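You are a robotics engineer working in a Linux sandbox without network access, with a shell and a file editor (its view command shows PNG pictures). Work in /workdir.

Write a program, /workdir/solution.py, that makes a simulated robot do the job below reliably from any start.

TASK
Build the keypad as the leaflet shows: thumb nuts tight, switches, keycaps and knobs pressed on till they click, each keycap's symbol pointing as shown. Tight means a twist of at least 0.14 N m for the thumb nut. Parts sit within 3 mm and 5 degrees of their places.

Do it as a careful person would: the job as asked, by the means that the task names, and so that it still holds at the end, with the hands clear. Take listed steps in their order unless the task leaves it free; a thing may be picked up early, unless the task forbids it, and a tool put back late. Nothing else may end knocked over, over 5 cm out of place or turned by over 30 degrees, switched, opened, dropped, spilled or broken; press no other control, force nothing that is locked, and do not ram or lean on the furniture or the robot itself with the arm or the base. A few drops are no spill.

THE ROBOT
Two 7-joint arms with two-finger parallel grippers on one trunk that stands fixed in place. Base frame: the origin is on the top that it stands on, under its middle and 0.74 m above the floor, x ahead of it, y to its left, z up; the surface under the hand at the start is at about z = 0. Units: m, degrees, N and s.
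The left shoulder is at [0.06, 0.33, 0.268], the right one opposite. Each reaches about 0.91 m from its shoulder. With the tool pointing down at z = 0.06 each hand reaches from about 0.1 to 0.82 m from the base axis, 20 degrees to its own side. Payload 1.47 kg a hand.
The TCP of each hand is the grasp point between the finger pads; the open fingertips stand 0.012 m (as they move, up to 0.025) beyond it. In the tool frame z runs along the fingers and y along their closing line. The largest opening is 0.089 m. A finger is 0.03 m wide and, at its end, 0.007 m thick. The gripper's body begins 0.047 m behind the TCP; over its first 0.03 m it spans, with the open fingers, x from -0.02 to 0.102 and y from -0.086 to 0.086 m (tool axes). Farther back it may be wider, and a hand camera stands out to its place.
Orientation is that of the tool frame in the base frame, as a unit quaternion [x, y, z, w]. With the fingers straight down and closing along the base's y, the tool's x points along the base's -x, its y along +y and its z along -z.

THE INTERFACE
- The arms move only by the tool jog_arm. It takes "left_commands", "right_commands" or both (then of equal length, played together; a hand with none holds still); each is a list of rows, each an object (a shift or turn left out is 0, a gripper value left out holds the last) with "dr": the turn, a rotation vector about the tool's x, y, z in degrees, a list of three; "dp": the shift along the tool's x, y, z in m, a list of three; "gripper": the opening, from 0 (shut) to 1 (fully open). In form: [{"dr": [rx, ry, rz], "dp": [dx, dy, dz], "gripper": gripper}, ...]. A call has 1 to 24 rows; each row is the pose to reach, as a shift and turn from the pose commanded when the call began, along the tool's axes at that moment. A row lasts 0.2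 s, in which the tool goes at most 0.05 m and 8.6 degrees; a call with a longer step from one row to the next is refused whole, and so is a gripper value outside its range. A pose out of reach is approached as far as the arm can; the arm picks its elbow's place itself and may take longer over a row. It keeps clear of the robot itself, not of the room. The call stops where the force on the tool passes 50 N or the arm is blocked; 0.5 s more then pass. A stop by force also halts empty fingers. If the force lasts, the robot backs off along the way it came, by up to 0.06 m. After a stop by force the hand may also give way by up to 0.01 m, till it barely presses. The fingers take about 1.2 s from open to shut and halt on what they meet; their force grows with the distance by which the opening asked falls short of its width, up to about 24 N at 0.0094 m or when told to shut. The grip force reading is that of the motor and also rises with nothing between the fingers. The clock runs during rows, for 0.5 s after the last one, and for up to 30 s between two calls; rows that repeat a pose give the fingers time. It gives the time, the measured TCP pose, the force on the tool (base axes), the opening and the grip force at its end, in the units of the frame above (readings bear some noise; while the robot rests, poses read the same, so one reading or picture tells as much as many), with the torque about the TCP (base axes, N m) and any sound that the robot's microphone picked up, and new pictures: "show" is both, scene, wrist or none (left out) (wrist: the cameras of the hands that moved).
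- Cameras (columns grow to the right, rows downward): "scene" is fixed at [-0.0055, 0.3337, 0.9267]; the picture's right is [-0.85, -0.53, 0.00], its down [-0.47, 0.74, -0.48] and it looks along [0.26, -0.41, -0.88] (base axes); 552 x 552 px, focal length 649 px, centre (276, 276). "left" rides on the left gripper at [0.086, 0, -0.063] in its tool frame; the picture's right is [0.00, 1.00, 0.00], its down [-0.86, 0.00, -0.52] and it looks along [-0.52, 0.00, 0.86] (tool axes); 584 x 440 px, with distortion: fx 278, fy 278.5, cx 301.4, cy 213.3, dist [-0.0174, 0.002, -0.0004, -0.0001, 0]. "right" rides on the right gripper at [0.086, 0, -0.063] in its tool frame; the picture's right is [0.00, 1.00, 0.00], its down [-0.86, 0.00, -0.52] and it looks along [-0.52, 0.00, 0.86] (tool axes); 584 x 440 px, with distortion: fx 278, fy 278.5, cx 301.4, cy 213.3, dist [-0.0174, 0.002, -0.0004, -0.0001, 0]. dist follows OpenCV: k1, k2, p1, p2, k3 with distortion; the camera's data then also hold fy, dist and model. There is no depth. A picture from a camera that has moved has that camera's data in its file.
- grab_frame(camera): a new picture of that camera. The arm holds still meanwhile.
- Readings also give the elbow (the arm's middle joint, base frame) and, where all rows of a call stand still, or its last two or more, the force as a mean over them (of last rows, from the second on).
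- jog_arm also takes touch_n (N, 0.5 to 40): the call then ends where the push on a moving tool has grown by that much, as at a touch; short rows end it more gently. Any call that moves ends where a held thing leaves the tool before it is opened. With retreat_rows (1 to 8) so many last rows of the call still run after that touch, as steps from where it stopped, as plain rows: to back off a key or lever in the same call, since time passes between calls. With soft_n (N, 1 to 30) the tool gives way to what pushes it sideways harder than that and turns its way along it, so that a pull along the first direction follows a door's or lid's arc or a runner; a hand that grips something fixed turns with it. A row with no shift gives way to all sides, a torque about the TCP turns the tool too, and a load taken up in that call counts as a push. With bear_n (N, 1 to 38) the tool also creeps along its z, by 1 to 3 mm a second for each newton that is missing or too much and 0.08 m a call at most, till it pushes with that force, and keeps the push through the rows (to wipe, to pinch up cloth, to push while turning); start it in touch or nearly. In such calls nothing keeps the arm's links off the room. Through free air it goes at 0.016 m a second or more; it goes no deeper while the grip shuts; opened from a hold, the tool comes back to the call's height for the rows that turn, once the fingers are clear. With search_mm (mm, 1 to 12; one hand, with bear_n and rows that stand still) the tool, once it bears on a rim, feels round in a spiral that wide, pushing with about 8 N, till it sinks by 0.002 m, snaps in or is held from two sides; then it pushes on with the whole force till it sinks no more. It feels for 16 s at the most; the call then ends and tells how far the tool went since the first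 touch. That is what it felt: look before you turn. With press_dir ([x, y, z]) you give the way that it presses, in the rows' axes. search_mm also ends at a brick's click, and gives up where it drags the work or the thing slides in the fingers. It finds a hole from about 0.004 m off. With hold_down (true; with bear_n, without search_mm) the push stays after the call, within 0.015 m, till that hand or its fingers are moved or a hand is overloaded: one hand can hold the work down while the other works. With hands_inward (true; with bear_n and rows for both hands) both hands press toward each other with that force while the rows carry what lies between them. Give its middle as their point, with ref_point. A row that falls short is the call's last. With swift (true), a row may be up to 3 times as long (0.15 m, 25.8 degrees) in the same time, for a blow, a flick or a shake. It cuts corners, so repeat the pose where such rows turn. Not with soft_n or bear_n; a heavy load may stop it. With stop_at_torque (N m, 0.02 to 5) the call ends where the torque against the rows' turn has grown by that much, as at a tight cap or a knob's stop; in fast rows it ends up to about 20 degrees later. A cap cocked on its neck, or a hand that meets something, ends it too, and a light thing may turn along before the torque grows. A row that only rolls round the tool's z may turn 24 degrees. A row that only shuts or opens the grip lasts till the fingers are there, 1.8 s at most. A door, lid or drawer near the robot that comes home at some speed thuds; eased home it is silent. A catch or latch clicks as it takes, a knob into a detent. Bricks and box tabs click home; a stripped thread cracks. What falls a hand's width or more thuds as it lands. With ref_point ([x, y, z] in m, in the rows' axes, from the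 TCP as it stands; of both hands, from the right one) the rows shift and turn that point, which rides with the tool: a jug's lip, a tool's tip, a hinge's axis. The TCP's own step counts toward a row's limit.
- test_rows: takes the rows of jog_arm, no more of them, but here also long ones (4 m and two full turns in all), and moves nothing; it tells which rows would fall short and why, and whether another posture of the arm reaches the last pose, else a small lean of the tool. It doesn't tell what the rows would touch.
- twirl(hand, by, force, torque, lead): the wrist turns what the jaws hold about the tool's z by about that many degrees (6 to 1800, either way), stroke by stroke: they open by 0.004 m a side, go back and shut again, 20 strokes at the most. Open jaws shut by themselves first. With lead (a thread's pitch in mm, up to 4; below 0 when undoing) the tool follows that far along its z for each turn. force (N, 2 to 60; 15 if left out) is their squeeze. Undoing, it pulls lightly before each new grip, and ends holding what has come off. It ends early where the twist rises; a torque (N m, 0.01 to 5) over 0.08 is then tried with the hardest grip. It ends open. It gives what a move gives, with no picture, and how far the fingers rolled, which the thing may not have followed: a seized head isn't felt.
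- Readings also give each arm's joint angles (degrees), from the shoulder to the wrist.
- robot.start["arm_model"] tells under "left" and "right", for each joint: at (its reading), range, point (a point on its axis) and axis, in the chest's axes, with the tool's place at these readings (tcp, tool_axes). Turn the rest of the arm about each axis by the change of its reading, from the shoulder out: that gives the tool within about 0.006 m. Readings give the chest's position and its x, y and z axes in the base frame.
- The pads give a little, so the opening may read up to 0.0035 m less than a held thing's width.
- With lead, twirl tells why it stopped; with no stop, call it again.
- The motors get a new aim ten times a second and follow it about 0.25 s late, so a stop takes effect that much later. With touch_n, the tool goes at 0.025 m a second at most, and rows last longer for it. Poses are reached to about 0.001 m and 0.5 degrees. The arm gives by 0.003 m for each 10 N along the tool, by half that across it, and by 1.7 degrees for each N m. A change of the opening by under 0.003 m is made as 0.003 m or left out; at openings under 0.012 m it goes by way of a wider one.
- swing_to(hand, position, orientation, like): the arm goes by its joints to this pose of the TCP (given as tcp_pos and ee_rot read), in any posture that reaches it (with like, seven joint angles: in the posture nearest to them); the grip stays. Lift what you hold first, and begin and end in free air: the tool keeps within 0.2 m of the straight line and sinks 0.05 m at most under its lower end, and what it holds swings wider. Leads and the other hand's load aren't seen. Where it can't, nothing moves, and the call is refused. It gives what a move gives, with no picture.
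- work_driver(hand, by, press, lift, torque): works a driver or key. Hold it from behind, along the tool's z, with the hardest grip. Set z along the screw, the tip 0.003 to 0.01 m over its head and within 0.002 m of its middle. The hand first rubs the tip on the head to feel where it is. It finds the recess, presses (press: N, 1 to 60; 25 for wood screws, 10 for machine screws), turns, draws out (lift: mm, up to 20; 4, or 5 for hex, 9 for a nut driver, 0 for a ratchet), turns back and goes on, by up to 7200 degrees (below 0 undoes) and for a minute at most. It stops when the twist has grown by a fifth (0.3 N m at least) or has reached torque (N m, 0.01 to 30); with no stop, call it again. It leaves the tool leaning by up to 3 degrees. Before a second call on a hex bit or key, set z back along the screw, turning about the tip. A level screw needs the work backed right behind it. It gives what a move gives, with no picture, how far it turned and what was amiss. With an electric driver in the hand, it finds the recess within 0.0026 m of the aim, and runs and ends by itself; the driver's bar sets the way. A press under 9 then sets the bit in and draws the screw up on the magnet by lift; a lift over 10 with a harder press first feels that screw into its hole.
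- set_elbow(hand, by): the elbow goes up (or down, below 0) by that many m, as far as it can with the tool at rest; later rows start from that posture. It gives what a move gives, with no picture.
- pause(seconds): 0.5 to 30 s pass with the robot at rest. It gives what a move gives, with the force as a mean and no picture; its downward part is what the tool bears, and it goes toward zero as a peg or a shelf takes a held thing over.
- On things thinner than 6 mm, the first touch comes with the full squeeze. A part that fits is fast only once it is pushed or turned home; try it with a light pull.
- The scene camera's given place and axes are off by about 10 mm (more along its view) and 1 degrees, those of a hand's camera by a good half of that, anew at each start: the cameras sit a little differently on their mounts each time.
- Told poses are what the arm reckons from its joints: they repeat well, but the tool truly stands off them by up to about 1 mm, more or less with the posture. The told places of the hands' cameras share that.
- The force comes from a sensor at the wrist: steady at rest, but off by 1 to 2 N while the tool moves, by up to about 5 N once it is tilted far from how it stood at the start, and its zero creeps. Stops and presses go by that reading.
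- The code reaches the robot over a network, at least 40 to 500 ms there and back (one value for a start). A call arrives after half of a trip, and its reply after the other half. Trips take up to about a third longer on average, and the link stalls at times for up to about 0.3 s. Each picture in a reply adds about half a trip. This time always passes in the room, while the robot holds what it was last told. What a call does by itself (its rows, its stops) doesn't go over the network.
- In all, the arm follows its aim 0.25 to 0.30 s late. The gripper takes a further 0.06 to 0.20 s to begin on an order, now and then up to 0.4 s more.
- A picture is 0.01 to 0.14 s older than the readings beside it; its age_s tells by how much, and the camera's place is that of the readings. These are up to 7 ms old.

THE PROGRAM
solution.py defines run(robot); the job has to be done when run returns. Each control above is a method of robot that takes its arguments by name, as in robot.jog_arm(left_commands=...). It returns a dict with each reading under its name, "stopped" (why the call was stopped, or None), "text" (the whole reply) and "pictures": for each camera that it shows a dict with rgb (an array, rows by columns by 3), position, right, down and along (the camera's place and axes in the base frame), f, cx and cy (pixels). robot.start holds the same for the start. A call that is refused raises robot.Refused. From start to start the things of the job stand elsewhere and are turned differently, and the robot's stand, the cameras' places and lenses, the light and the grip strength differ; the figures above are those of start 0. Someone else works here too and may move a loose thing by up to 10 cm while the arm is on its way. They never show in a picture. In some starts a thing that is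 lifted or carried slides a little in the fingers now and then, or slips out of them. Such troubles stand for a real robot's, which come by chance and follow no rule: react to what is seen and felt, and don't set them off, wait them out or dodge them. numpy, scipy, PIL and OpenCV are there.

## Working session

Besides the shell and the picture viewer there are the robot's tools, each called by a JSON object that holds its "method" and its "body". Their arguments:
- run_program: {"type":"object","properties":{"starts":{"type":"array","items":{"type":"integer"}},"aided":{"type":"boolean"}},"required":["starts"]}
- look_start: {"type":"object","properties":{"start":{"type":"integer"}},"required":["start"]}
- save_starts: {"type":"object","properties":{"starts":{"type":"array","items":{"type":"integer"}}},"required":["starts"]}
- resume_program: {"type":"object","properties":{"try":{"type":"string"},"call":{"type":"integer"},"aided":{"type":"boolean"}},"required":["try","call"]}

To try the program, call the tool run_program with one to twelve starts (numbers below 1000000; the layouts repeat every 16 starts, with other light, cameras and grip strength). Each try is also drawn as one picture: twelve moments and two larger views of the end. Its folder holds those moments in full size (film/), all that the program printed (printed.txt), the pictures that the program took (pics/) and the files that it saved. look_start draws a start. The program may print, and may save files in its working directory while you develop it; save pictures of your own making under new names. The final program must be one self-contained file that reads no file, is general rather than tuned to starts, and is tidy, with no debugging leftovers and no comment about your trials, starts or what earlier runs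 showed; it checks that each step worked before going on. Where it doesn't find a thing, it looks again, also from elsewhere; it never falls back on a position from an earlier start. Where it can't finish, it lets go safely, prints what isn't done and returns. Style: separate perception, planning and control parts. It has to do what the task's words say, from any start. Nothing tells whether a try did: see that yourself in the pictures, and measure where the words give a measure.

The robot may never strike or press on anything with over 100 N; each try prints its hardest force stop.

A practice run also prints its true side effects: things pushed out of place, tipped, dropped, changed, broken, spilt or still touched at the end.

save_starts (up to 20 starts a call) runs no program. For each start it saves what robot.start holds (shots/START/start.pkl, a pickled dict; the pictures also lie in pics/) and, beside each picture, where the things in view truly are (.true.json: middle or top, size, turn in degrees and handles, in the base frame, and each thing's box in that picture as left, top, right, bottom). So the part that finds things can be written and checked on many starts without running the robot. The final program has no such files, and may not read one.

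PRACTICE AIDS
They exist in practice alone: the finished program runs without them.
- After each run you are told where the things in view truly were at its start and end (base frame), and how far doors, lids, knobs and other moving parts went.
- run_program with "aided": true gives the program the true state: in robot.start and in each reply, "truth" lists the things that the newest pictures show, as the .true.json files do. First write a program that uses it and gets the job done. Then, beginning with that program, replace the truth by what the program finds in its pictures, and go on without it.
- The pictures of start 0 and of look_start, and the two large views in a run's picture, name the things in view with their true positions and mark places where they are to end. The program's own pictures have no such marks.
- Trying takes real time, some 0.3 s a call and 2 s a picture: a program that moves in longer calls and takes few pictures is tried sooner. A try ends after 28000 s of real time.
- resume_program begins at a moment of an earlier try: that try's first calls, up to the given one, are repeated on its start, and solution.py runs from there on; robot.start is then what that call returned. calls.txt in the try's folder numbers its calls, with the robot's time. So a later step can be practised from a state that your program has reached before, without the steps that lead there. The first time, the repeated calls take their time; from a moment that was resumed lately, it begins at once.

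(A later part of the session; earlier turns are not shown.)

```bash
cd /workdir && cut -c1-250 runs/056_start79/log.txt | grep -v "head pan" | head -60; grep -n "stopped" runs/056_start79/log.txt | cut -c1-330 | head
```

```text
[505 0s v-1] STEP 1 lay_in ('weight', 0, 0) call 505
[556 870s v15] SURVEY 7 cpu 29 views 16 mem 404 case [295.1   59.31   0.19 -89.97] missing {} odd [('board', array([ 417.12, -163.16,    8.71,   12.24,  -12.67,  -46.53])), ('plate', array([452.31, -36.67,  14.51,  -0.  ,  -0.  , -92.17])), ('weight'
[557 870s v15] CHOOSE weight [279.73 112.11  33.79 101.44] right flip cost 0.4 head -169 wrist 129 tilt 10 open 89 spin 0 span 0.455
[560 902s v16]   closer weight True sup 0.87 d [-0.14 -0.09 -0.59  3.26  1.7  -1.  ] z 33.7 col 0.22 true d[ 1.05  0.26 -0.35] yaw -78.0 tilt 90
[562 907s v16]    jog_a r {'touch_n': 5} z 59.4 F [0.2, 0.0, 0.1] w 88.3  []
[563 907s v17]   closer weight True sup 0.84 d [-0.03 -0.45 -0.09 -1.49 -0.76  0.72] z 33.3 col 0.28 true d[ 1.15  0.38 -0.01] yaw -78.0 tilt 90
[564 910s v17]    jog_a r {'touch_n': 4} z 39.5 F [0.3, 0.3, 0.4] w 88.3  []
[566 912s v18]   inhand weight rest sup 0.61 d(tool) [-0.73  0.1   0.13] [ 0.  0. -0.] true d[ 1.87  0.56 -0.02] yaw -78.0 tilt 90
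[570 922s v18]    jog_a r {} z 73.3 F [0.5, -0.1, -1.7] w 80.0 part [267.21 256.06  58.45  13.22 -21.   -59.23] ['the right wrist leant on something, up to 13 N', 'stopped in row 7 (right hand): the arm was blocked (forearm on something outside)']
[570 922s v18] SETBACK the arm was stopped on its way
[574 926s v18] REFUSED swing_to it found no way there; nothing moved
[575 928s v18]    set_e r {'by': 0.3} z 220.5 F [0.1, 0.4, -1.3] w 80.0 part [231.9   59.14 211.44  66.09 -51.33 -38.11] ['right hand out of reach, approached as far as the arm can: row 1']
[576 928s v18]   short right row 11: joint 1 at its end; short by 0.022 m and 7.0 degrees; no clear pos
[577 928s v18]   short right row 11: joint 1 at its end; short by 0.025 m and 8.0 degrees; no clear pos
[578 928s v18]   short right row 11: joint 1 at its end; short by 0.021 m and 7.0 degrees; no clear pos
[579 928s v18]   short right row 16: joint 1 at its end; short by 0.005 m and 2.0 degrees; no clear pos
[583 940s v18]    jog_a r {'touch_n': 2} z 62.7 F [0.0, 0.5, -1.1] w 80.0 part [333.19 233.3   49.83   0.14   0.17 134.8 ] ['stopped in row 8 (right hand): touch']
[585 941s v18]   short right row 15: the arm would meet the robot's body; short by 0.032 m and 2.0 degr
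[586 941s v18]   short right row 15: the arm would meet the robot's body; short by 0.032 m and 2.0 degr
[589 950s v18]    jog_a r {} z 99.2 F [0.1, 0.2, -1.2] w 80.0 part [-80.57 -98.59  84.76 -15.88   0.96 176.43] ["right hand out of reach, approached as far as the arm can: row 3 (row 3: the arm would meet the robot's body; short by 0.005 m and 2.0 de
[589 950s v18]   NOT ARRIVED right [ 21.37  42.09  17.75  -3.24 -15.94   1.48] J [-72.9, -30.6, 171.6, 116.8, -64.8, 75.3, 146.0] rows 30
[592 961s v18]    jog_a r {} z 87.3 F [0.3, 0.3, -1.6] w 80.0 part [140.55 -77.86  74.26   1.74   0.22 -29.77] ['the right forearm leant on something, up to 57 N', 'hardest press of base, trunk or arm so far: 57 N', 'stopped in row 19 (right hand): t
[592 961s v18] SETBACK the arm was stopped on its way
[593 962s v18]    jog_a r {} z 92.4 F [0.2, 0.3, -1.5] w 80.0 part [163.89 -37.33  79.38   1.48   0.2  -29.68] ['the right forearm leant on something, up to 9 N', 'hardest press of base, trunk or arm so far: 57 N']
[595 966s v18]    jog_a r {} z 219.6 F [0.2, 0.5, -1.1] w 80.0 part [153.    -0.53 210.6   73.73 -40.22 -29.  ] ['hardest press of base, trunk or arm so far: 57 N']
[596 966s v18] REFUSED swing_to it found no way there; nothing moved
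[597 968s v18]    set_e r {'by': 0.3} z 219.2 F [0.1, 0.5, -1.2] w 80.0 part [152.65  -0.97 210.18  73.45 -40.56 -29.23] ['right hand out of reach, approached as far as the arm can: row 1', 'hardest press of base, trunk or arm so far: 57 N']
[599 972s v18]    jog_a r {} z 79.9 F [0.2, -0.3, -1.5] w 80.0 part [141.67 -78.88  67.06  -0.26  -0.07 -30.14] ['hardest press of base, trunk or arm so far: 57 N']
[600 974s v18]    jog_a r {'touch_n': 2} z 46.1 F [0.2, 0.0, -1.2] w 80.0 part [141.91 -79.06  33.24  -0.13  -0.2  -30.06] ['hardest press of base, trunk or arm so far: 57 N']
[601 976s v18]    jog_a r {} z 46.2 F [0.0, 0.0, 0.8] w 88.7  ['hardest press of base, trunk or arm so far: 57 N']
[602 977s v18]    jog_a r {} z 100.9 F [0.2, 0.1, 0.1] w 88.7  ['hardest press of base, trunk or arm so far: 57 N']
[602 977s v18] SET DOWN weight [ 216.12  -82.64   33.43   -0.2     0.13 -120.03] 
[604 980s v18]    jog_a r {} z 220.7 F [0.0, 0.3, 0.5] w 88.7  ['hardest press of base, trunk or arm so far: 57 N']
[605 985s v18]    swing r {} z 219.9 F [0.3, 0.2, 0.2] w 88.7  ['hardest press of base, trunk or arm so far: 57 N']
[607 988s v18]    jog_a r {} z 220.3 F [0.3, 0.0, 0.3] w 88.7  ['hardest press of base, trunk or arm so far: 57 N']
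[610 991s v19]    jog_a r {} z 220.5 F [0.3, 0.3, 0.1] w 88.7  ['hardest press of base, trunk or arm so far: 57 N']
[613 994s v20]    jog_a r {} z 220.2 F [-0.1, 0.1, 0.0] w 88.7  ['hardest press of base, trunk or arm so far: 57 N']
[616 998s v21]    jog_a r {} z 219.6 F [0.1, 0.1, 0.3] w 88.7  ['hardest press of base, trunk or arm so far: 57 N']
[619 1002s v22]    jog_a r {} z 239.9 F [0.1, 0.1, 0.0] w 88.7  ['hardest press of base, trunk or arm so far: 57 N']
[622 1004s v23]    jog_a r {} z 240.2 F [0.2, -0.4, 0.2] w 88.7  ['hardest press of base, trunk or arm so far: 57 N']
[625 1007s v24]    jog_a r {} z 219.9 F [0.2, -0.1, 0.3] w 88.7  ['hardest press of base, trunk or arm so far: 57 N']
[628 1010s v25]    jog_a r {} z 219.3 F [-0.2, 0.1, 0.1] w 88.7  ['hardest press of base, trunk or arm so far: 57 N']
[631 1016s v26]    jog_a r {} z 300.1 F [-0.1, 0.1, 0.4] w 88.7  ['hardest press of base, trunk or arm so far: 57 N']
[633 1018s v26]    jog_a l {} z 219.3 F [-0.6, -0.9, -0.5] w 88.7  ['hardest press of base, trunk or arm so far: 57 N']
[636 1021s v27]    jog_a l {} z 219.9 F [-0.1, -0.8, -0.2] w 88.7  ['hardest press of base, trunk or arm so far: 57 N']
[639 1024s v28]    jog_a l {} z 219.8 F [-0.1, -1.0, -0.4] w 88.7  ['hardest press of base, trunk or arm so far: 57 N']
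[642 1028s v29]    jog_a l {} z 219.8 F [-0.2, -0.9, -0.3] w 88.7  ['hardest press of base, trunk or arm so far: 57 N']
[645 1032s v30]    jog_a l {} z 239.7 F [-0.5, -0.9, -0.4] w 88.7  ['hardest press of base, trunk or arm so far: 57 N']
[648 1034s v31]    jog_a l {} z 239.4 F [-0.4, -0.6, -0.3] w 88.7  ['hardest press of base, trunk or arm so far: 57 N']
[651 1037s v32]    jog_a l {} z 219.5 F [-0.2, -1.1, -0.2] w 88.7  ['hardest press of base, trunk or arm so far: 57 N']
[654 1041s v33]    jog_a l {} z 219.8 F [-0.5, -0.8, -0.2] w 88.7  ['hardest press of base, trunk or arm so far: 57 N']
[655 1041s v34]   inspect weight none
[655 1041s v34] SURVEY 8 cpu 25 views 16 mem 404 case [295.42  59.42  -0.03 -90.07] missing {} odd [('plate', array([453.17, -36.99,  13.16,  -0.  ,  -0.  , -92.22]))]
[656 1067s v34]    jog_a l {} z 219.8 F [-0.6, -0.9, -0.2] w 40.1  ['hardest press of base, trunk or arm so far: 57 N']
[657 1067s v34] CHOOSE weight [ 212.34  -76.27    0.23 -103.24] left fit cost 0.0 head 77 wrist 146 tilt 0 open 40 spin 0 span 0.358
[659 1073s v34]    jog_a l {} z 94.6 F [-0.5, -0.8, -0.1] w 40.1  ['hardest press of base, trunk or arm so far: 57 N']
[660 1074s v34]    jog_a l {} z 84.0 F [-0.2, -0.9, 0.0] w 40.1  ['hardest press of base, trunk or arm so far: 57 N']
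[661 1074s v35]   closer weight True sup 0.75 d [ 0.24  0.51 -0.23 -0.    0.   -0.19] z -0.0 col 1.00 true d[-0.78  0.62  1.1 ] yaw 77.0 tilt 0
[662 1076s v35]    jog_a l {} z 84.1 F [-0.2, -0.8, -0.1] w 40.1  ['hardest press of base, trunk or arm so far: 57 N']
[663 1079s v35]    jog_a l {'touch_n': 5} z 48.8 F [-0.3, -1.0, -0.1] w 40.1  ['hardest press of base, trunk or arm so far: 57 N']
9:[570 922s v18]    jog_a r {} z 73.3 F [0.5, -0.1, -1.7] w 80.0 part [267.21 256.06  58.45  13.22 -21.   -59.23] ['the right wrist leant on something, up to 13 N', 'stopped in row 7 (right hand): the arm was blocked (forearm on something outside)']
10:[570 922s v18] SETBACK the arm was stopped on its way
17:[583 940s v18]    jog_a r {'touch_n': 2} z 62.7 F [0.0, 0.5, -1.1] w 80.0 part [333.19 233.3   49.83   0.14   0.17 134.8 ] ['stopped in row 8 (right hand): touch']
22:[592 961s v18]    jog_a r {} z 87.3 F [0.3, 0.3, -1.6] w 80.0 part [140.55 -77.86  74.26   1.74   0.22 -29.77] ['the right forearm leant on something, up to 57 N', 'hardest press of base, trunk or arm so far: 57 N', 'stopped in row 19 (right hand): the arm was blocked (forearm on something outside)']
23:[592 961s v18] SETBACK the arm was stopped on its way
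78:[682 1109s v38]    jog_a l {'touch_n': 3} z 44.5 F [-0.5, -0.8, 0.3] w 0.0  ['hardest press of base, trunk or arm so far: 57 N', 'stopped in row 8 (left hand): touch']
```

View /workdir/runs/056_start79/film.png

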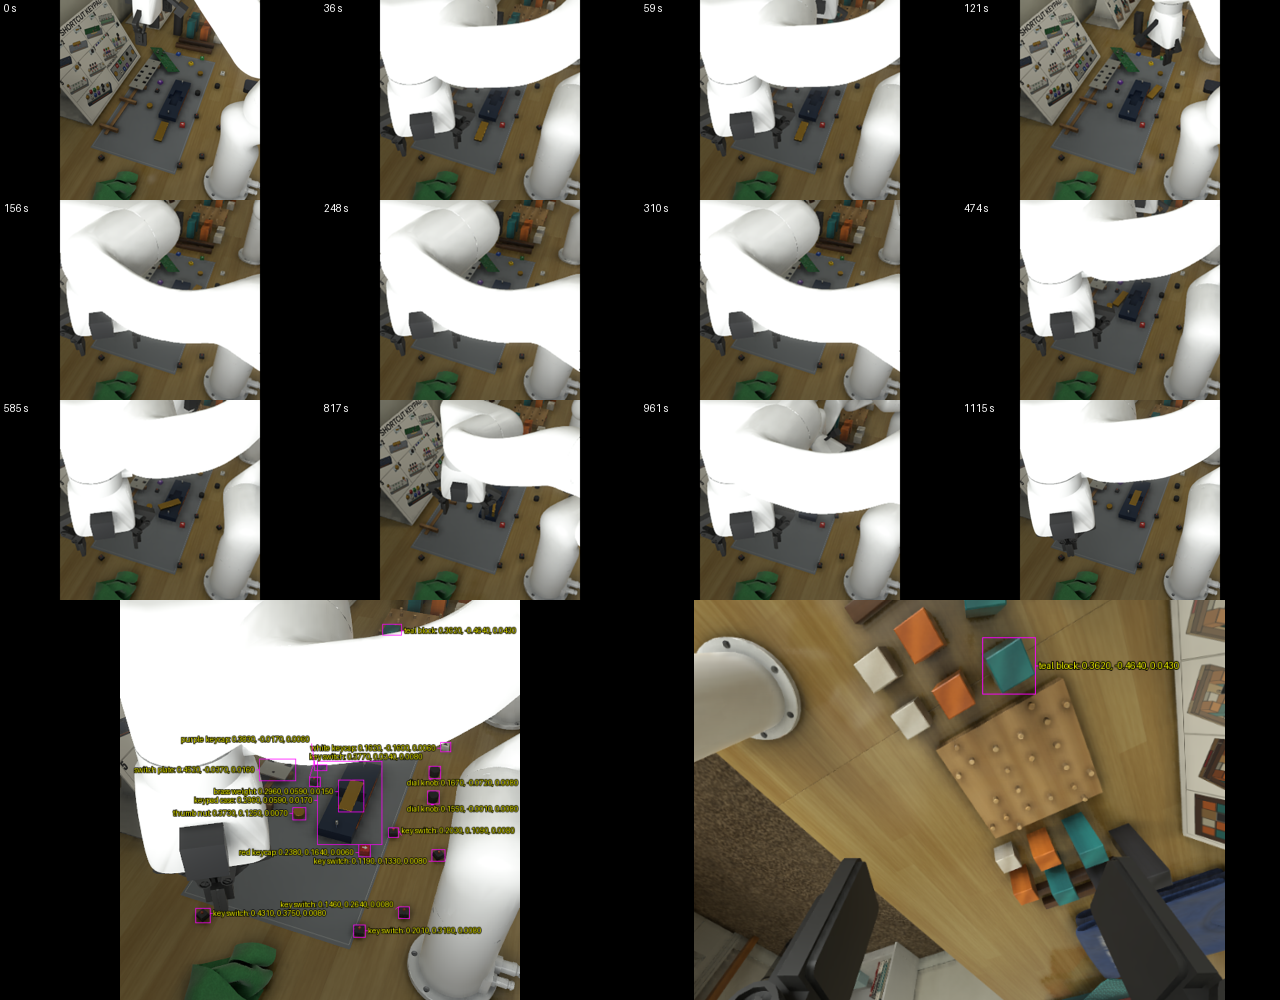

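```bash
cd /workdir && cp -r src exp/src_057 && wc -l src/*.py && cat exp/mk.sh && cat src/e_planning.py
```

```text
   199 src/a_geometry.py
   244 src/b_models.py
   255 src/c_views.py
   360 src/d_detection.py
   282 src/d_room.py
   440 src/e_planning.py
   213 src/f_control.py
   543 src/g_job.py
  2536 total
#!/bin/bash
# mk.sh ["python lines"]: development build; mk.sh final: the plain program
cd /workdir
if [ "$1" = final ]; then cat src/[a-g]_*.py > solution.py; else cat src/[a-g]_*.py exp/dev.py > solution.py; for l in "$@"; do if [ -f "$l" ]; then cat "$l"; else echo "$l"; fi >> solution.py; done; fi
python3 -m py_compile solution.py && python3 -m pyflakes solution.py 2>/dev/null | head


# ==========================================================================
# Planning: what lies where, and how a hand can get at it
# ==========================================================================

LEAST_STRETCH = 0.13  # Folded tighter than this, an arm swings its elbow down to the table.
FINGERS_DOWN = make_pose(np.diag([-1.0, 1.0, -1.0]))
ROW_SHIFT, ROW_TURN = 0.045, 7.8
HALF_FINGER = 0.015
HOVER = 0.055
LEANS = (12, -12, 24, -24, 34, -36, -48, -58)
FLIP_PITCHES = range(-64, 0, 8)
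CRAMPED = 17  # A grasp that costs more than this is likely to hit something.
SWEEP_PITCH, SWEEP_GAP, SWEEP_LENGTH = -56, 0.004, 0.1


@dataclass(eq=False)
class Grasp:
    """A way to get at a part; purpose is "fit", "move", "flip" or "sweep"."""
    hand: str
    tool: np.ndarray
    width: float
    opening: float
    purpose: str
    cost: float
    spin: float = 0.0


class Obstacles:
    """Height maps of all that a hand has to keep clear of."""

    def __init__(self, room, *but):
        known = np.zeros(MAP_SIZE, np.float32)
        for solid, pose in room.blockers(*but):
            inside, top = covered_cells(solid, pose), transform(pose, solid.high)
            normal = pose[:3, 2]
            if normal[2] > 0.8:
                heights = top[0, 2] - (MAP_POINTS[inside] - top[0, :2]) @ normal[:2] / normal[2]
            else:
                heights = transform(pose, solid.corners)[:, 2].max()
            known[inside] = np.maximum(known[inside], heights)
        for middle, radius in ROBOT_FEET:
            distance = np.linalg.norm(MAP_POINTS - middle, axis=-1)
            known[distance < radius] = 0.012
            known[distance < radius - 0.018] = 0.4
        widened = [cv2.dilate(known, disc(width)) for width in (0.003, 0.009)]
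        self.maps = np.dstack([known, *widened, room.clutter])
        self.clearance = CELL * cv2.distanceTransform(
            np.uint8((known == 0) & (room.clutter == 0)), cv2.DIST_L2, 5)

    def risk(self, points):
        """0 where the points are clear of everything, 10 and more where they hit a known thing."""
        cells = np.clip(to_cells(points), 0, np.array(MAP_SIZE[::-1]) - 1)
        heights = sample(self.maps, cells, cv2.INTER_NEAREST)
        depths = np.where(heights > 0, heights - points[..., 2:], 0).reshape(-1, 4)
        hit, graze, close, unsure = np.clip(depths.max(0), 0, None)
        return (10 * (hit > 0) + 6 * (graze > 0) + 1.2 * (close > 0) + 4 * np.tanh(unsure / 0.012)
                + unsure / 0.012 + 26 * np.mean(depths[:, [1, 3]] > 0, axis=0).sum())

    def hand_risk(self, tool, opening):
        return self.risk(transform(tool, hand_points(round(opening, 3))))


def tool_pose(position, yaw, pitch=0.0):
    """The tool with its fingers down. At yaw 0 they close along y and the camera is at -x;
    a pitch above 0 lowers the camera's side."""
    return flat_pose(*position, yaw) @ turn("y", -pitch) @ FINGERS_DOWN


def backed_off(tool, distance=HOVER):
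    """A tool drawn back; one that leans first slides out a little, from under what it leans off."""
    return shift(*-0.008 * tool[:2, 2]) @ tool @ shift(z=-distance)


def heading(tool):
    return np.degrees(np.arctan2(-tool[0, 1], tool[1, 1]))


def bearing(hand, pose):
    """The direction and distance of a pose from a hand's shoulder."""
    x, y = pose[:2, 3] - SHOULDERS[hand]
    return np.degrees(np.arctan2(y, x)), np.hypot(x, y)


def wrist_angle(hand, tool):
    return (heading(tool) - bearing(hand, tool)[0]) % 360


def stretch(hand, tool):
    """How far the wrist joint is from the shoulder, with the elbow straight up."""
    flange = (tool @ shift(z=-0.247))[:3, 3] - (*SHOULDERS[hand], SHOULDER_HEIGHT)
    outward = unit(flange * (1, 1, 0))
    return np.linalg.norm(flange - 0.076 * unit(outward - outward @ tool[:3, 2] * tool[:3, 2]))


def strain(hand, tool):
    """0 for a pose in the middle of an arm's range, growing toward its limits."""
    distance, span = bearing(hand, tool)[1], stretch(hand, tool)
    forearm = bearing(hand, tool @ shift(z=-0.27))[1]
    outward = np.degrees(np.arcsin(np.clip((distance - forearm) / 0.27, -1, 1)))
    own_foot = min(bearing(hand, tool @ shift(y=side))[1] for side in (0.02, -0.02))
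    other_foot = bearing(HANDS[hand == "left"], tool)[1]
    return (20 * (span < LEAST_STRETCH + 0.004) + max(0.16 - span, 0) * 50
            + max(span - 0.38, 0) * 5 + max(span - 0.59, 0) * 150
            + max(0.118 - own_foot, 0) * 250 + max(0.25 - other_foot, 0) * 60
            + max(0.16 - other_foot, 0) * 250
            + max(outward - 10 - 90 * max(distance - 0.3, 0), 0) * 0.3
            + max(abs(wrist_angle(hand, tool) - 175) - 150, 0) * 0.12)


def straight_path(start, end, pace=1.0):
    motion = invert(start) @ end
    vector = np.r_[motion[:3, 3], np.radians(rotation_vector(motion))]
    count = int(np.ceil(max(np.linalg.norm(vector[:3]) / ROW_SHIFT,
                            np.degrees(np.linalg.norm(vector[3:])) / ROW_TURN, 1e-6) / pace))
    return [start @ small_pose(vector * i / count) for i in range(1, count + 1)]


def arc_path(hand, start, end):
    """A way round the shoulder on which the wrist stays within its range."""
    def coordinates(pose):
        lean = rotation_vector(turn("z", -heading(pose)) @ pose @ FINGERS_DOWN)
        return np.r_[bearing(hand, pose), pose[2, 3], wrist_angle(hand, pose), lean]

    def pose_at(direction, distance, z, wrist, *lean):
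        angle = np.radians(direction)
        x, y = SHOULDERS[hand] + distance * np.array([np.cos(angle), np.sin(angle)])
        return (flat_pose(x, y, z, direction + wrist)
                @ small_pose(np.r_[0, 0, 0, np.radians(lean)]) @ FINGERS_DOWN)

    first, last = coordinates(start), coordinates(end)
    change = last - first
    length = np.linalg.norm([np.radians(change[0]) * max(first[1], last[1]), *change[1:3]])
    angle = np.linalg.norm([change[0] + change[3], *change[4:]])
    count = int(np.ceil(max(length / ROW_SHIFT, angle / ROW_TURN, abs(change[3]) / 12, 1e-6)))
    return [pose_at(*(first + change * i / count)) for i in range(1, count + 1)]


def open_air(hand, tool, z):
    """An upright pose with about the same wrist angle, away from the robot and the far side."""
    side = 1 if hand == "right" else -1
    direction = side * np.clip(side * bearing(hand, tool)[0], 30, 60)
    x, y = SHOULDERS[hand] + 0.33 * turn("z", direction)[:2, 0]
    return tool_pose((x, y, z), direction + np.clip(wrist_angle(hand, tool), 30, 330))


def routes(hand, start, end, points, obstacles):
    """Ways through free air for a hand whose outline is the points, the safest first."""
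    def raised(pose, floor):
        return shift(z=max(floor - transform(pose, points)[:, 2].min(), 0)) @ pose

    if gap(start, end) < 3 * MM and np.linalg.norm(rotation_vector(invert(start) @ end)) < 3:
        return [straight_path(start, end)]
    ways = []
    for floor, detour in itertools.product((0.05, 0.09, 0.15), (False, True)):
        stops = [start, raised(start, floor), raised(end, floor), end]
        if detour:
            stops[2:2] = [open_air(hand, stop, stop[2, 3]) for stop in stops[1:3]]
        path = [pose for a, b in zip(stops, stops[1:]) if not np.allclose(a, b, atol=1e-4)
                for pose in arc_path(hand, a, b)] or [end]
        flight = [pose for pose in path if min(gap(pose, start), gap(pose, end)) > 0.004] or [end]
        cost = max(obstacles.risk(transform(pose, points[::2]) - (0, 0, 0.008))
                   + max(strain(hand, pose) - 3, 0) for pose in flight)
        ways.append((cost + 8 * floor + 0.7 * detour, path))
    return [path for _, path in sorted(ways, key=by_score)]


def level_frame(part):
    """A level frame under a small part's middle; if it lies on its side, its top faces -x."""
    up = part.pose[:3, 2]
    on_side = abs(up[2]) < np.cos(np.radians(20))
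    yaw = np.degrees(np.arctan2(-up[1], -up[0])) if on_side else yaw_of(part.pose)
    return flat_pose(*part.middle[:2, 3], part.corners[:, 2].min(), yaw), on_side


def pinch(frame, x, y, tip, yaw, pitch, width, middle=0.0, aside=0.0):
    """The tool round the point (x, y, middle) of a frame, its lowest corner at the height tip."""
    sine, cosine = np.sin(np.radians(pitch)), np.cos(np.radians(pitch))
    depth = (middle - tip - HALF_FINGER * abs(sine) + aside * sine) / cosine
    tool = frame @ tool_pose((x, y, middle), yaw, pitch)
    return tool @ shift(-aside, 0, depth - tip_reach(width))


def loose_pinches(square):
    """Ways to pinch a small part that lies in a tight place, as (pitch, side, short, cost).

    The fingers' lowest corner, on that side, stays so many millimetres short of the part's middle.
    """
    yield 0, 1, 15, 8 * (not square)
    for side, short in itertools.product((1, -1), (7, 3.5) if square else ()):
        yield 0, side, short, (10 - short) / 3
    for pitch, bare in itertools.product(LEANS, (1.5, 4, 6) if square else (1.5,)):
        short = bare / np.tan(np.radians(abs(pitch)))
        if short < 10:
            yield pitch, np.sign(pitch), short, abs(pitch) / 30 + bare ** 2 / 10 + 8 * (not square)


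def sweeps(part):
    """Ways to set the shut fingers beside a small part that is too near the robot to be pinched.

    They lean away from the robot, with their edge and the camera toward the part: (tool, cost).
    """
    foot, radius = min(ROBOT_FEET, key=lambda foot: math.dist(foot[0], part.middle[:2, 3]))
    x, y = part.middle[:2, 3] - foot
    if np.hypot(x, y) > radius + 0.045:
        return
    for side, outward, short in itertools.product((1, -1), (20, 0), (-3, 0, 3)):
        frame = flat_pose(*part.middle[:2, 3], 0, np.degrees(np.arctan2(y, x)) - side * outward)
        rear = (side * transform(invert(frame), part.corners)[:, 1]).min()
        edge = tool_pose((short * MM, side * (rear - SWEEP_GAP - HALF_FINGER), 2.5 * MM), 0,
                         SWEEP_PITCH)
        tool = frame @ edge @ shift(7 * MM, 0, -tip_reach(0)) @ turn("z", 90 * side)
        yield tool, (short + 3) / 3 + (outward == 0)


def sweep_path(tool):
    return [tool @ shift(x) for x in np.linspace(0, SWEEP_LENGTH, 8)]


def web_pinches(plate):
    """Ways to pinch the plate between two key holes, with a corner of a finger in each."""
    for (x, y), yaw, pitch in itertools.product(WEBS, (90, 270), (-40, -50)):
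        tool = pinch(plate.pose, x * MM, y * MM, -2 * MM, yaw, pitch, WEB_WIDTH * MM, -2 * MM,
                     -HALF_FINGER)
        yield tool, WEB_WIDTH * MM, "move", 3 + abs(x) / 30 + tilt_of(tool) / 30


def holds(part):
    """The ways to set the fingers on a part, as (tool, width, purpose, cost)."""
    if part.kind == "plate":
        yield from web_pinches(part)
    if part.kind in WIDE or part.kind == "weight" and not part.toppled:
        for x, y, tip, yaw, width, cost, fits in LARGE_HOLDS[part.kind]:
            for pitch in (0,) + LEANS:
                low = tip if pitch == 0 or part.kind != "weight" else 1.5
                tool = pinch(part.pose, x * MM, y * MM, low * MM, yaw, pitch, width * MM,
                             (low + 5) * MM)
                purpose = "fit" if fits and pitch == 0 and tilt_of(part.pose) < 25 else "move"
                yield tool, width * MM, purpose, cost + abs(pitch) * (1 + abs(x) / 20) / 30
        return
    frame, on_side = level_frame(part)
    middle = part.middle[2, 3] - frame[2, 3]
    level = tilt_of(part.pose) < 3
    for yaw in range(0, 360, 30):
        square = yaw % 90 == 0 or (part.kind in ROUND and not on_side)
        width = np.ptp(transform(invert(frame @ turn("z", yaw)), part.corners)[:, 1])
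        if square and part.toppled and (yaw == 0 or not on_side):
            for pitch in (10, 0):
                tool = pinch(frame, 0, 0, 1.2 * MM, yaw, pitch, width, middle, -8 * MM)
                yield tool, width, "flip", 1 - pitch / 10
        if square and level and not part.toppled:
            tip, neck = SMALL_HOLDS.get(part.kind, SMALL_HOLDS["cap"])
            for aside in (0, 5, -5):
                tool = pinch(frame, 0, 0, tip * MM, yaw, 0, neck * MM, middle, aside * MM)
                yield tool, neck * MM, "fit", abs(aside) * 0.3
        for pitch, side, short, cost in loose_pinches(square):
            x, y = -side * short * MM * turn("z", yaw)[:2, 0]
            tool = pinch(frame, x, y, MM, yaw, pitch, width, MM, side * HALF_FINGER)
            yield tool, width, "move", cost
    for tool, cost in sweeps(part):
        yield tool, 0.0, "sweep", 8 + cost


def fitting_cost(hand, tool, width, room, obstacles):
    """How awkward a tool pose at the keypad is; the camera should look along the keypad."""
    local = invert(room.case.pose) @ tool
    camera = transform(local, CAMERA_MOUNT[:3, 3])
    return (strain(hand, tool) + obstacles.hand_risk(tool, width + 0.007)
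            + 2.5 * abs(np.sin(np.radians(heading(local)))) + 4 * max(abs(camera[0]) - 0.08, 0))


def spins(part, tool):
    """The turns about its own axis with which a part is right at its site."""
    if part.kind in ROUND:
        return [yaw - heading(invert(part.pose) @ tool) for yaw in range(0, 360, 90)]
    return {"weight": (0, 180), "switch": (0, 90, 180, 270)}.get(part.kind, (0,))


def grasps(part, site, room, obstacles, busy_hand=None):
    """The grasps for a part, the best first; without a site, only those that move it aside."""
    found = []
    for tool, width, purpose, cost in holds(part):
        if purpose == "sweep":
            poses = sweep_path(tool) + sweep_path(tool @ shift(0.025))
            risk, opening = max(obstacles.hand_risk(pose, 0) for pose in poses), 0.0
        else:
            in_holes = part.kind == "plate" and width == WEB_WIDTH * MM
            widest = min(width + (0.006 if in_holes else 0.014), FULL_OPENING)
            risk, opening = min((obstacles.hand_risk(tool, opening) + extra, opening) for
                                opening, extra in ((widest, 0), (min(width + 0.008, widest), 0.5)))
        if part.kind in LARGE:  # The fingertips go deeper as they close.
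            shut = transform(tool, hand_points(round(width, 3)))
            risk = max(risk, obstacles.risk(shut)) + 4 * max(-shut[:, 2].min() / MM - 1.6, 0)
        cost += risk + sum(3 for failed in room.failed_grasps if gap(failed, tool) < 0.012
                           and np.linalg.norm(rotation_vector(invert(failed) @ tool)) < 8)
        for hand in HANDS:
            grasp = Grasp(hand, tool, width, opening, purpose,
                          cost + strain(hand, tool) + 0.4 * (hand != busy_hand))
            if purpose == "fit" and site is not None:
                for spin in spins(part, tool):
                    goal = room.case.pose @ site.entry @ turn("z", spin) @ invert(part.pose) @ tool
                    extra = (fitting_cost(hand, goal, width, room, obstacles)
                             + abs(wrist_angle(hand, goal) - wrist_angle(hand, tool)) / 600)
                    found.append(replace(grasp, cost=grasp.cost + extra, spin=spin))
            found.append(grasp if purpose in ("flip", "sweep") else
                         replace(grasp, purpose="move", cost=grasp.cost + 4.5))
    return sorted(found, key=lambda grasp: grasp.cost)


def in_the_way(part, room):
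    """A loose part that keeps the fingers from another one, and can itself be got at; or None."""
    grasp = grasps(part, None, room, Obstacles(room, *room.loose))[0]
    points = transform(grasp.tool, hand_points(round(grasp.opening, 3)))
    for other in room.loose:
        depth = max(solid.depth(transform(invert(pose), points)).max()
                    for solid, pose in other.blockers)
        if (other is not part and depth > -3 * MM and grasp.cost < CRAMPED
                and grasps(other, None, room, Obstacles(room, other))[0].cost < CRAMPED):
            return other
    return None


def carried_along(tool, old, new):
    """A tool pose that follows a part's middle from an old pose to a new one, at the same lean."""
    return shift(*new[:3, 3]) @ turn("z", yaw_of(new @ invert(old))) @ shift(*-old[:3, 3]) @ tool


def lookouts(grasp, part, obstacles):
    """Poses over a grasp from which the camera sees the part as steeply as it can."""
    above = backed_off(grasp.tool)
    for ahead in (0.07, 0.045, 0.02) if part.kind in SMALL else ():
        pose = shift(*ahead * turn("z", heading(above))[:3, 0]) @ above
        _, down, along = transform(invert(pose @ CAMERA_MOUNT), part.middle[:3, 3])
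        if (abs(down) < 0.55 * along and strain(grasp.hand, pose) < strain(grasp.hand, above) + 1.5
                and obstacles.hand_risk(shift(z=-0.01) @ pose, grasp.opening) < 0.5):
            yield pose
    yield above


def tucked_in(size):
    """Poses of a flat block, from its place on a pocket's rim, that bring one end of it in.

    A corner dips in well inside the walls and is run against them; then the block levels out.
    """
    corner = shift(*size[:2] / 2)
    for outward, z, roll, pitch in ((-2, 2, 7, 5), (-2, -1.8, 7, 5), (1.3, -1.8, 7, 5),
                                    (1, -2, 0, 5), (0.7, -2.5, 0, 2)):
        yield (corner @ shift(outward * MM, outward * MM, z * MM) @ turn("y", pitch)
               @ turn("x", -roll) @ invert(corner))


def feeling(kind, heights):
    """Offsets at which to try a part in its site: mm along the tool's x and y, degrees about z.

    Each lies next to the one at which the part has sunk most, by the heights noted so far.
    """
    if kind in WIDE:
        spots = [(x, y, yaw) for x in (0, -1, 1) for y in (0, 0.6, -0.6, 1.2, -1.2)
                 for yaw in (0, 0.4, -0.4) if y or not yaw]
    else:
        spots = [(0.6 * i + 0.3 * j, 0.52 * j, 0) for i in range(-3, 4) for j in range(-3, 4)]
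    best = (0, 0, 0)
    for _ in range(19):
        spot = min(spots, key=lambda spot: math.dist(spot, best) + 0.4 * math.hypot(*spot))
        spots.remove(spot)
        yield spot
        best = min(heights, key=lambda spot: heights[spot] + 0.4 * math.hypot(*spot))


def viewpoints(hand, middle, obstacles):
    """Tool poses from which a hand's camera sees a small part from three sides: (cost, poses)."""
    def options(direction):
        for aside, height in itertools.product((0, 30, -30, 60, -60), (0.06, 0.1, 0.15)):
            eye = flat_pose(*middle[:3, 3], direction) @ shift(-0.03 - height / 2, 0, height)
            tool = eye @ turn("z", aside) @ tool_pose((CAMERA_MOUNT[0, 3], 0, 0), 0)
            yield (strain(hand, tool) + obstacles.hand_risk(shift(z=-0.01) @ tool, FULL_OPENING)
                   + 15 * height + abs(wrist_angle(hand, tool) - 180) / 200), tool

    stops = [min(options(bearing(hand, middle)[0] + side), key=by_score)
             for side in (60, 180, 300)]
    return sum(cost for cost, _ in stops), [tool for _, tool in stops]


def workable(case, room):
    """Whether a hand can work, and turn right round, at both ends of a case that stands there."""
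    ends = [case @ shift(x * MM, y * MM) for x, y in STUDS]
    for end in ends:
        ring = transform(end, lift_ring(circle(110), 0))
        if sample(room.clutter, to_cells(ring)).max() > 0.09 or any(
                np.linalg.norm(end[:2, 3] - foot) < 0.12 + radius for foot, radius in ROBOT_FEET):
            return False
    return any(all(0.21 < bearing(hand, end)[1] < 0.66 for end in ends) for hand in HANDS)


def resting_pose(load, yaw, flip):
    """How a held part stands when it first meets the table, with its middle over the origin."""
    part = load.part
    if flip:
        pose = max((tool_pose((0, 0, 0), yaw, pitch) @ load.held for pitch in FLIP_PITCHES),
                   key=lambda pose: pose[2, 2])
    elif part.kind in LARGE:
        pose = turn("z", yaw)
    else:
        pose = turn("z", yaw) @ invert(level_frame(part)[0]) @ part.pose
    hand = transform(invert(load.held), hand_points(round(load.width, 3)))
    body = np.vstack([part.shape.corners, hand])
    return shift(*-(pose @ part.shape.middle)[:2, 3], -transform(pose, body)[:, 2].min()) @ pose


def resting_places(load, hand, tool, room, flip=False):
    """Tool poses that set a held part down on free table, the best first."""
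    part, obstacles, places = load.part, Obstacles(room, load.part), []
    spots = MAP_POINTS[::8, ::8].reshape(-1, 2)
    distances = np.linalg.norm(spots - SHOULDERS[hand], axis=1)
    spots = spots[(distances > 0.24) & (distances < 0.58) & (spots[:, 0] > 0.17)
                  & (np.abs(spots[:, 1]) < 0.3)]
    patch = np.array(list(itertools.product(*(
        np.linspace(-side / 2, side / 2, int(side / 0.008) + 2) for side in part.shape.size[:2]))))
    for yaw in range(0, 360, 15):
        pose, options = resting_pose(load, yaw, flip), []
        covered = spots[:, None] + patch @ turn("z", -yaw_of(pose))[:2, :2]
        free = sample(obstacles.clearance, to_cells(covered)).min(1)
        costs = (10 * (free < 0.004) - 3 * np.minimum(free / 0.035, 1)
                 + 2 * np.linalg.norm(spots - tool[:2, 3], axis=1))
        for i in np.argsort(costs)[:150 if part.kind == "case" or flip else 12]:
            goal = shift(*spots[i]) @ pose @ invert(load.held)
            wrist = wrist_angle(hand, goal)
            if not (flip and abs(wrist % 180 - 90) > 20
                    or part.kind == "case" and not workable(goal @ load.held, room)):
                risk = obstacles.hand_risk(shift(z=-0.02) @ goal, load.width + 0.012)
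                roll = abs(wrist - wrist_angle(hand, tool))
                options.append((costs[i] + strain(hand, goal) + risk + roll / 300, goal))
        if options:
            cost, goal = min(options, key=by_score)
            site = room.next_site(part.kind)
            if site is not None and not flip and not part.toppled:
                cost += grasps(Part(part.kind, goal @ load.held), site, room, obstacles)[0].cost
            places.append((cost, goal))
    return [goal for _, goal in sorted(places, key=by_score)]
```

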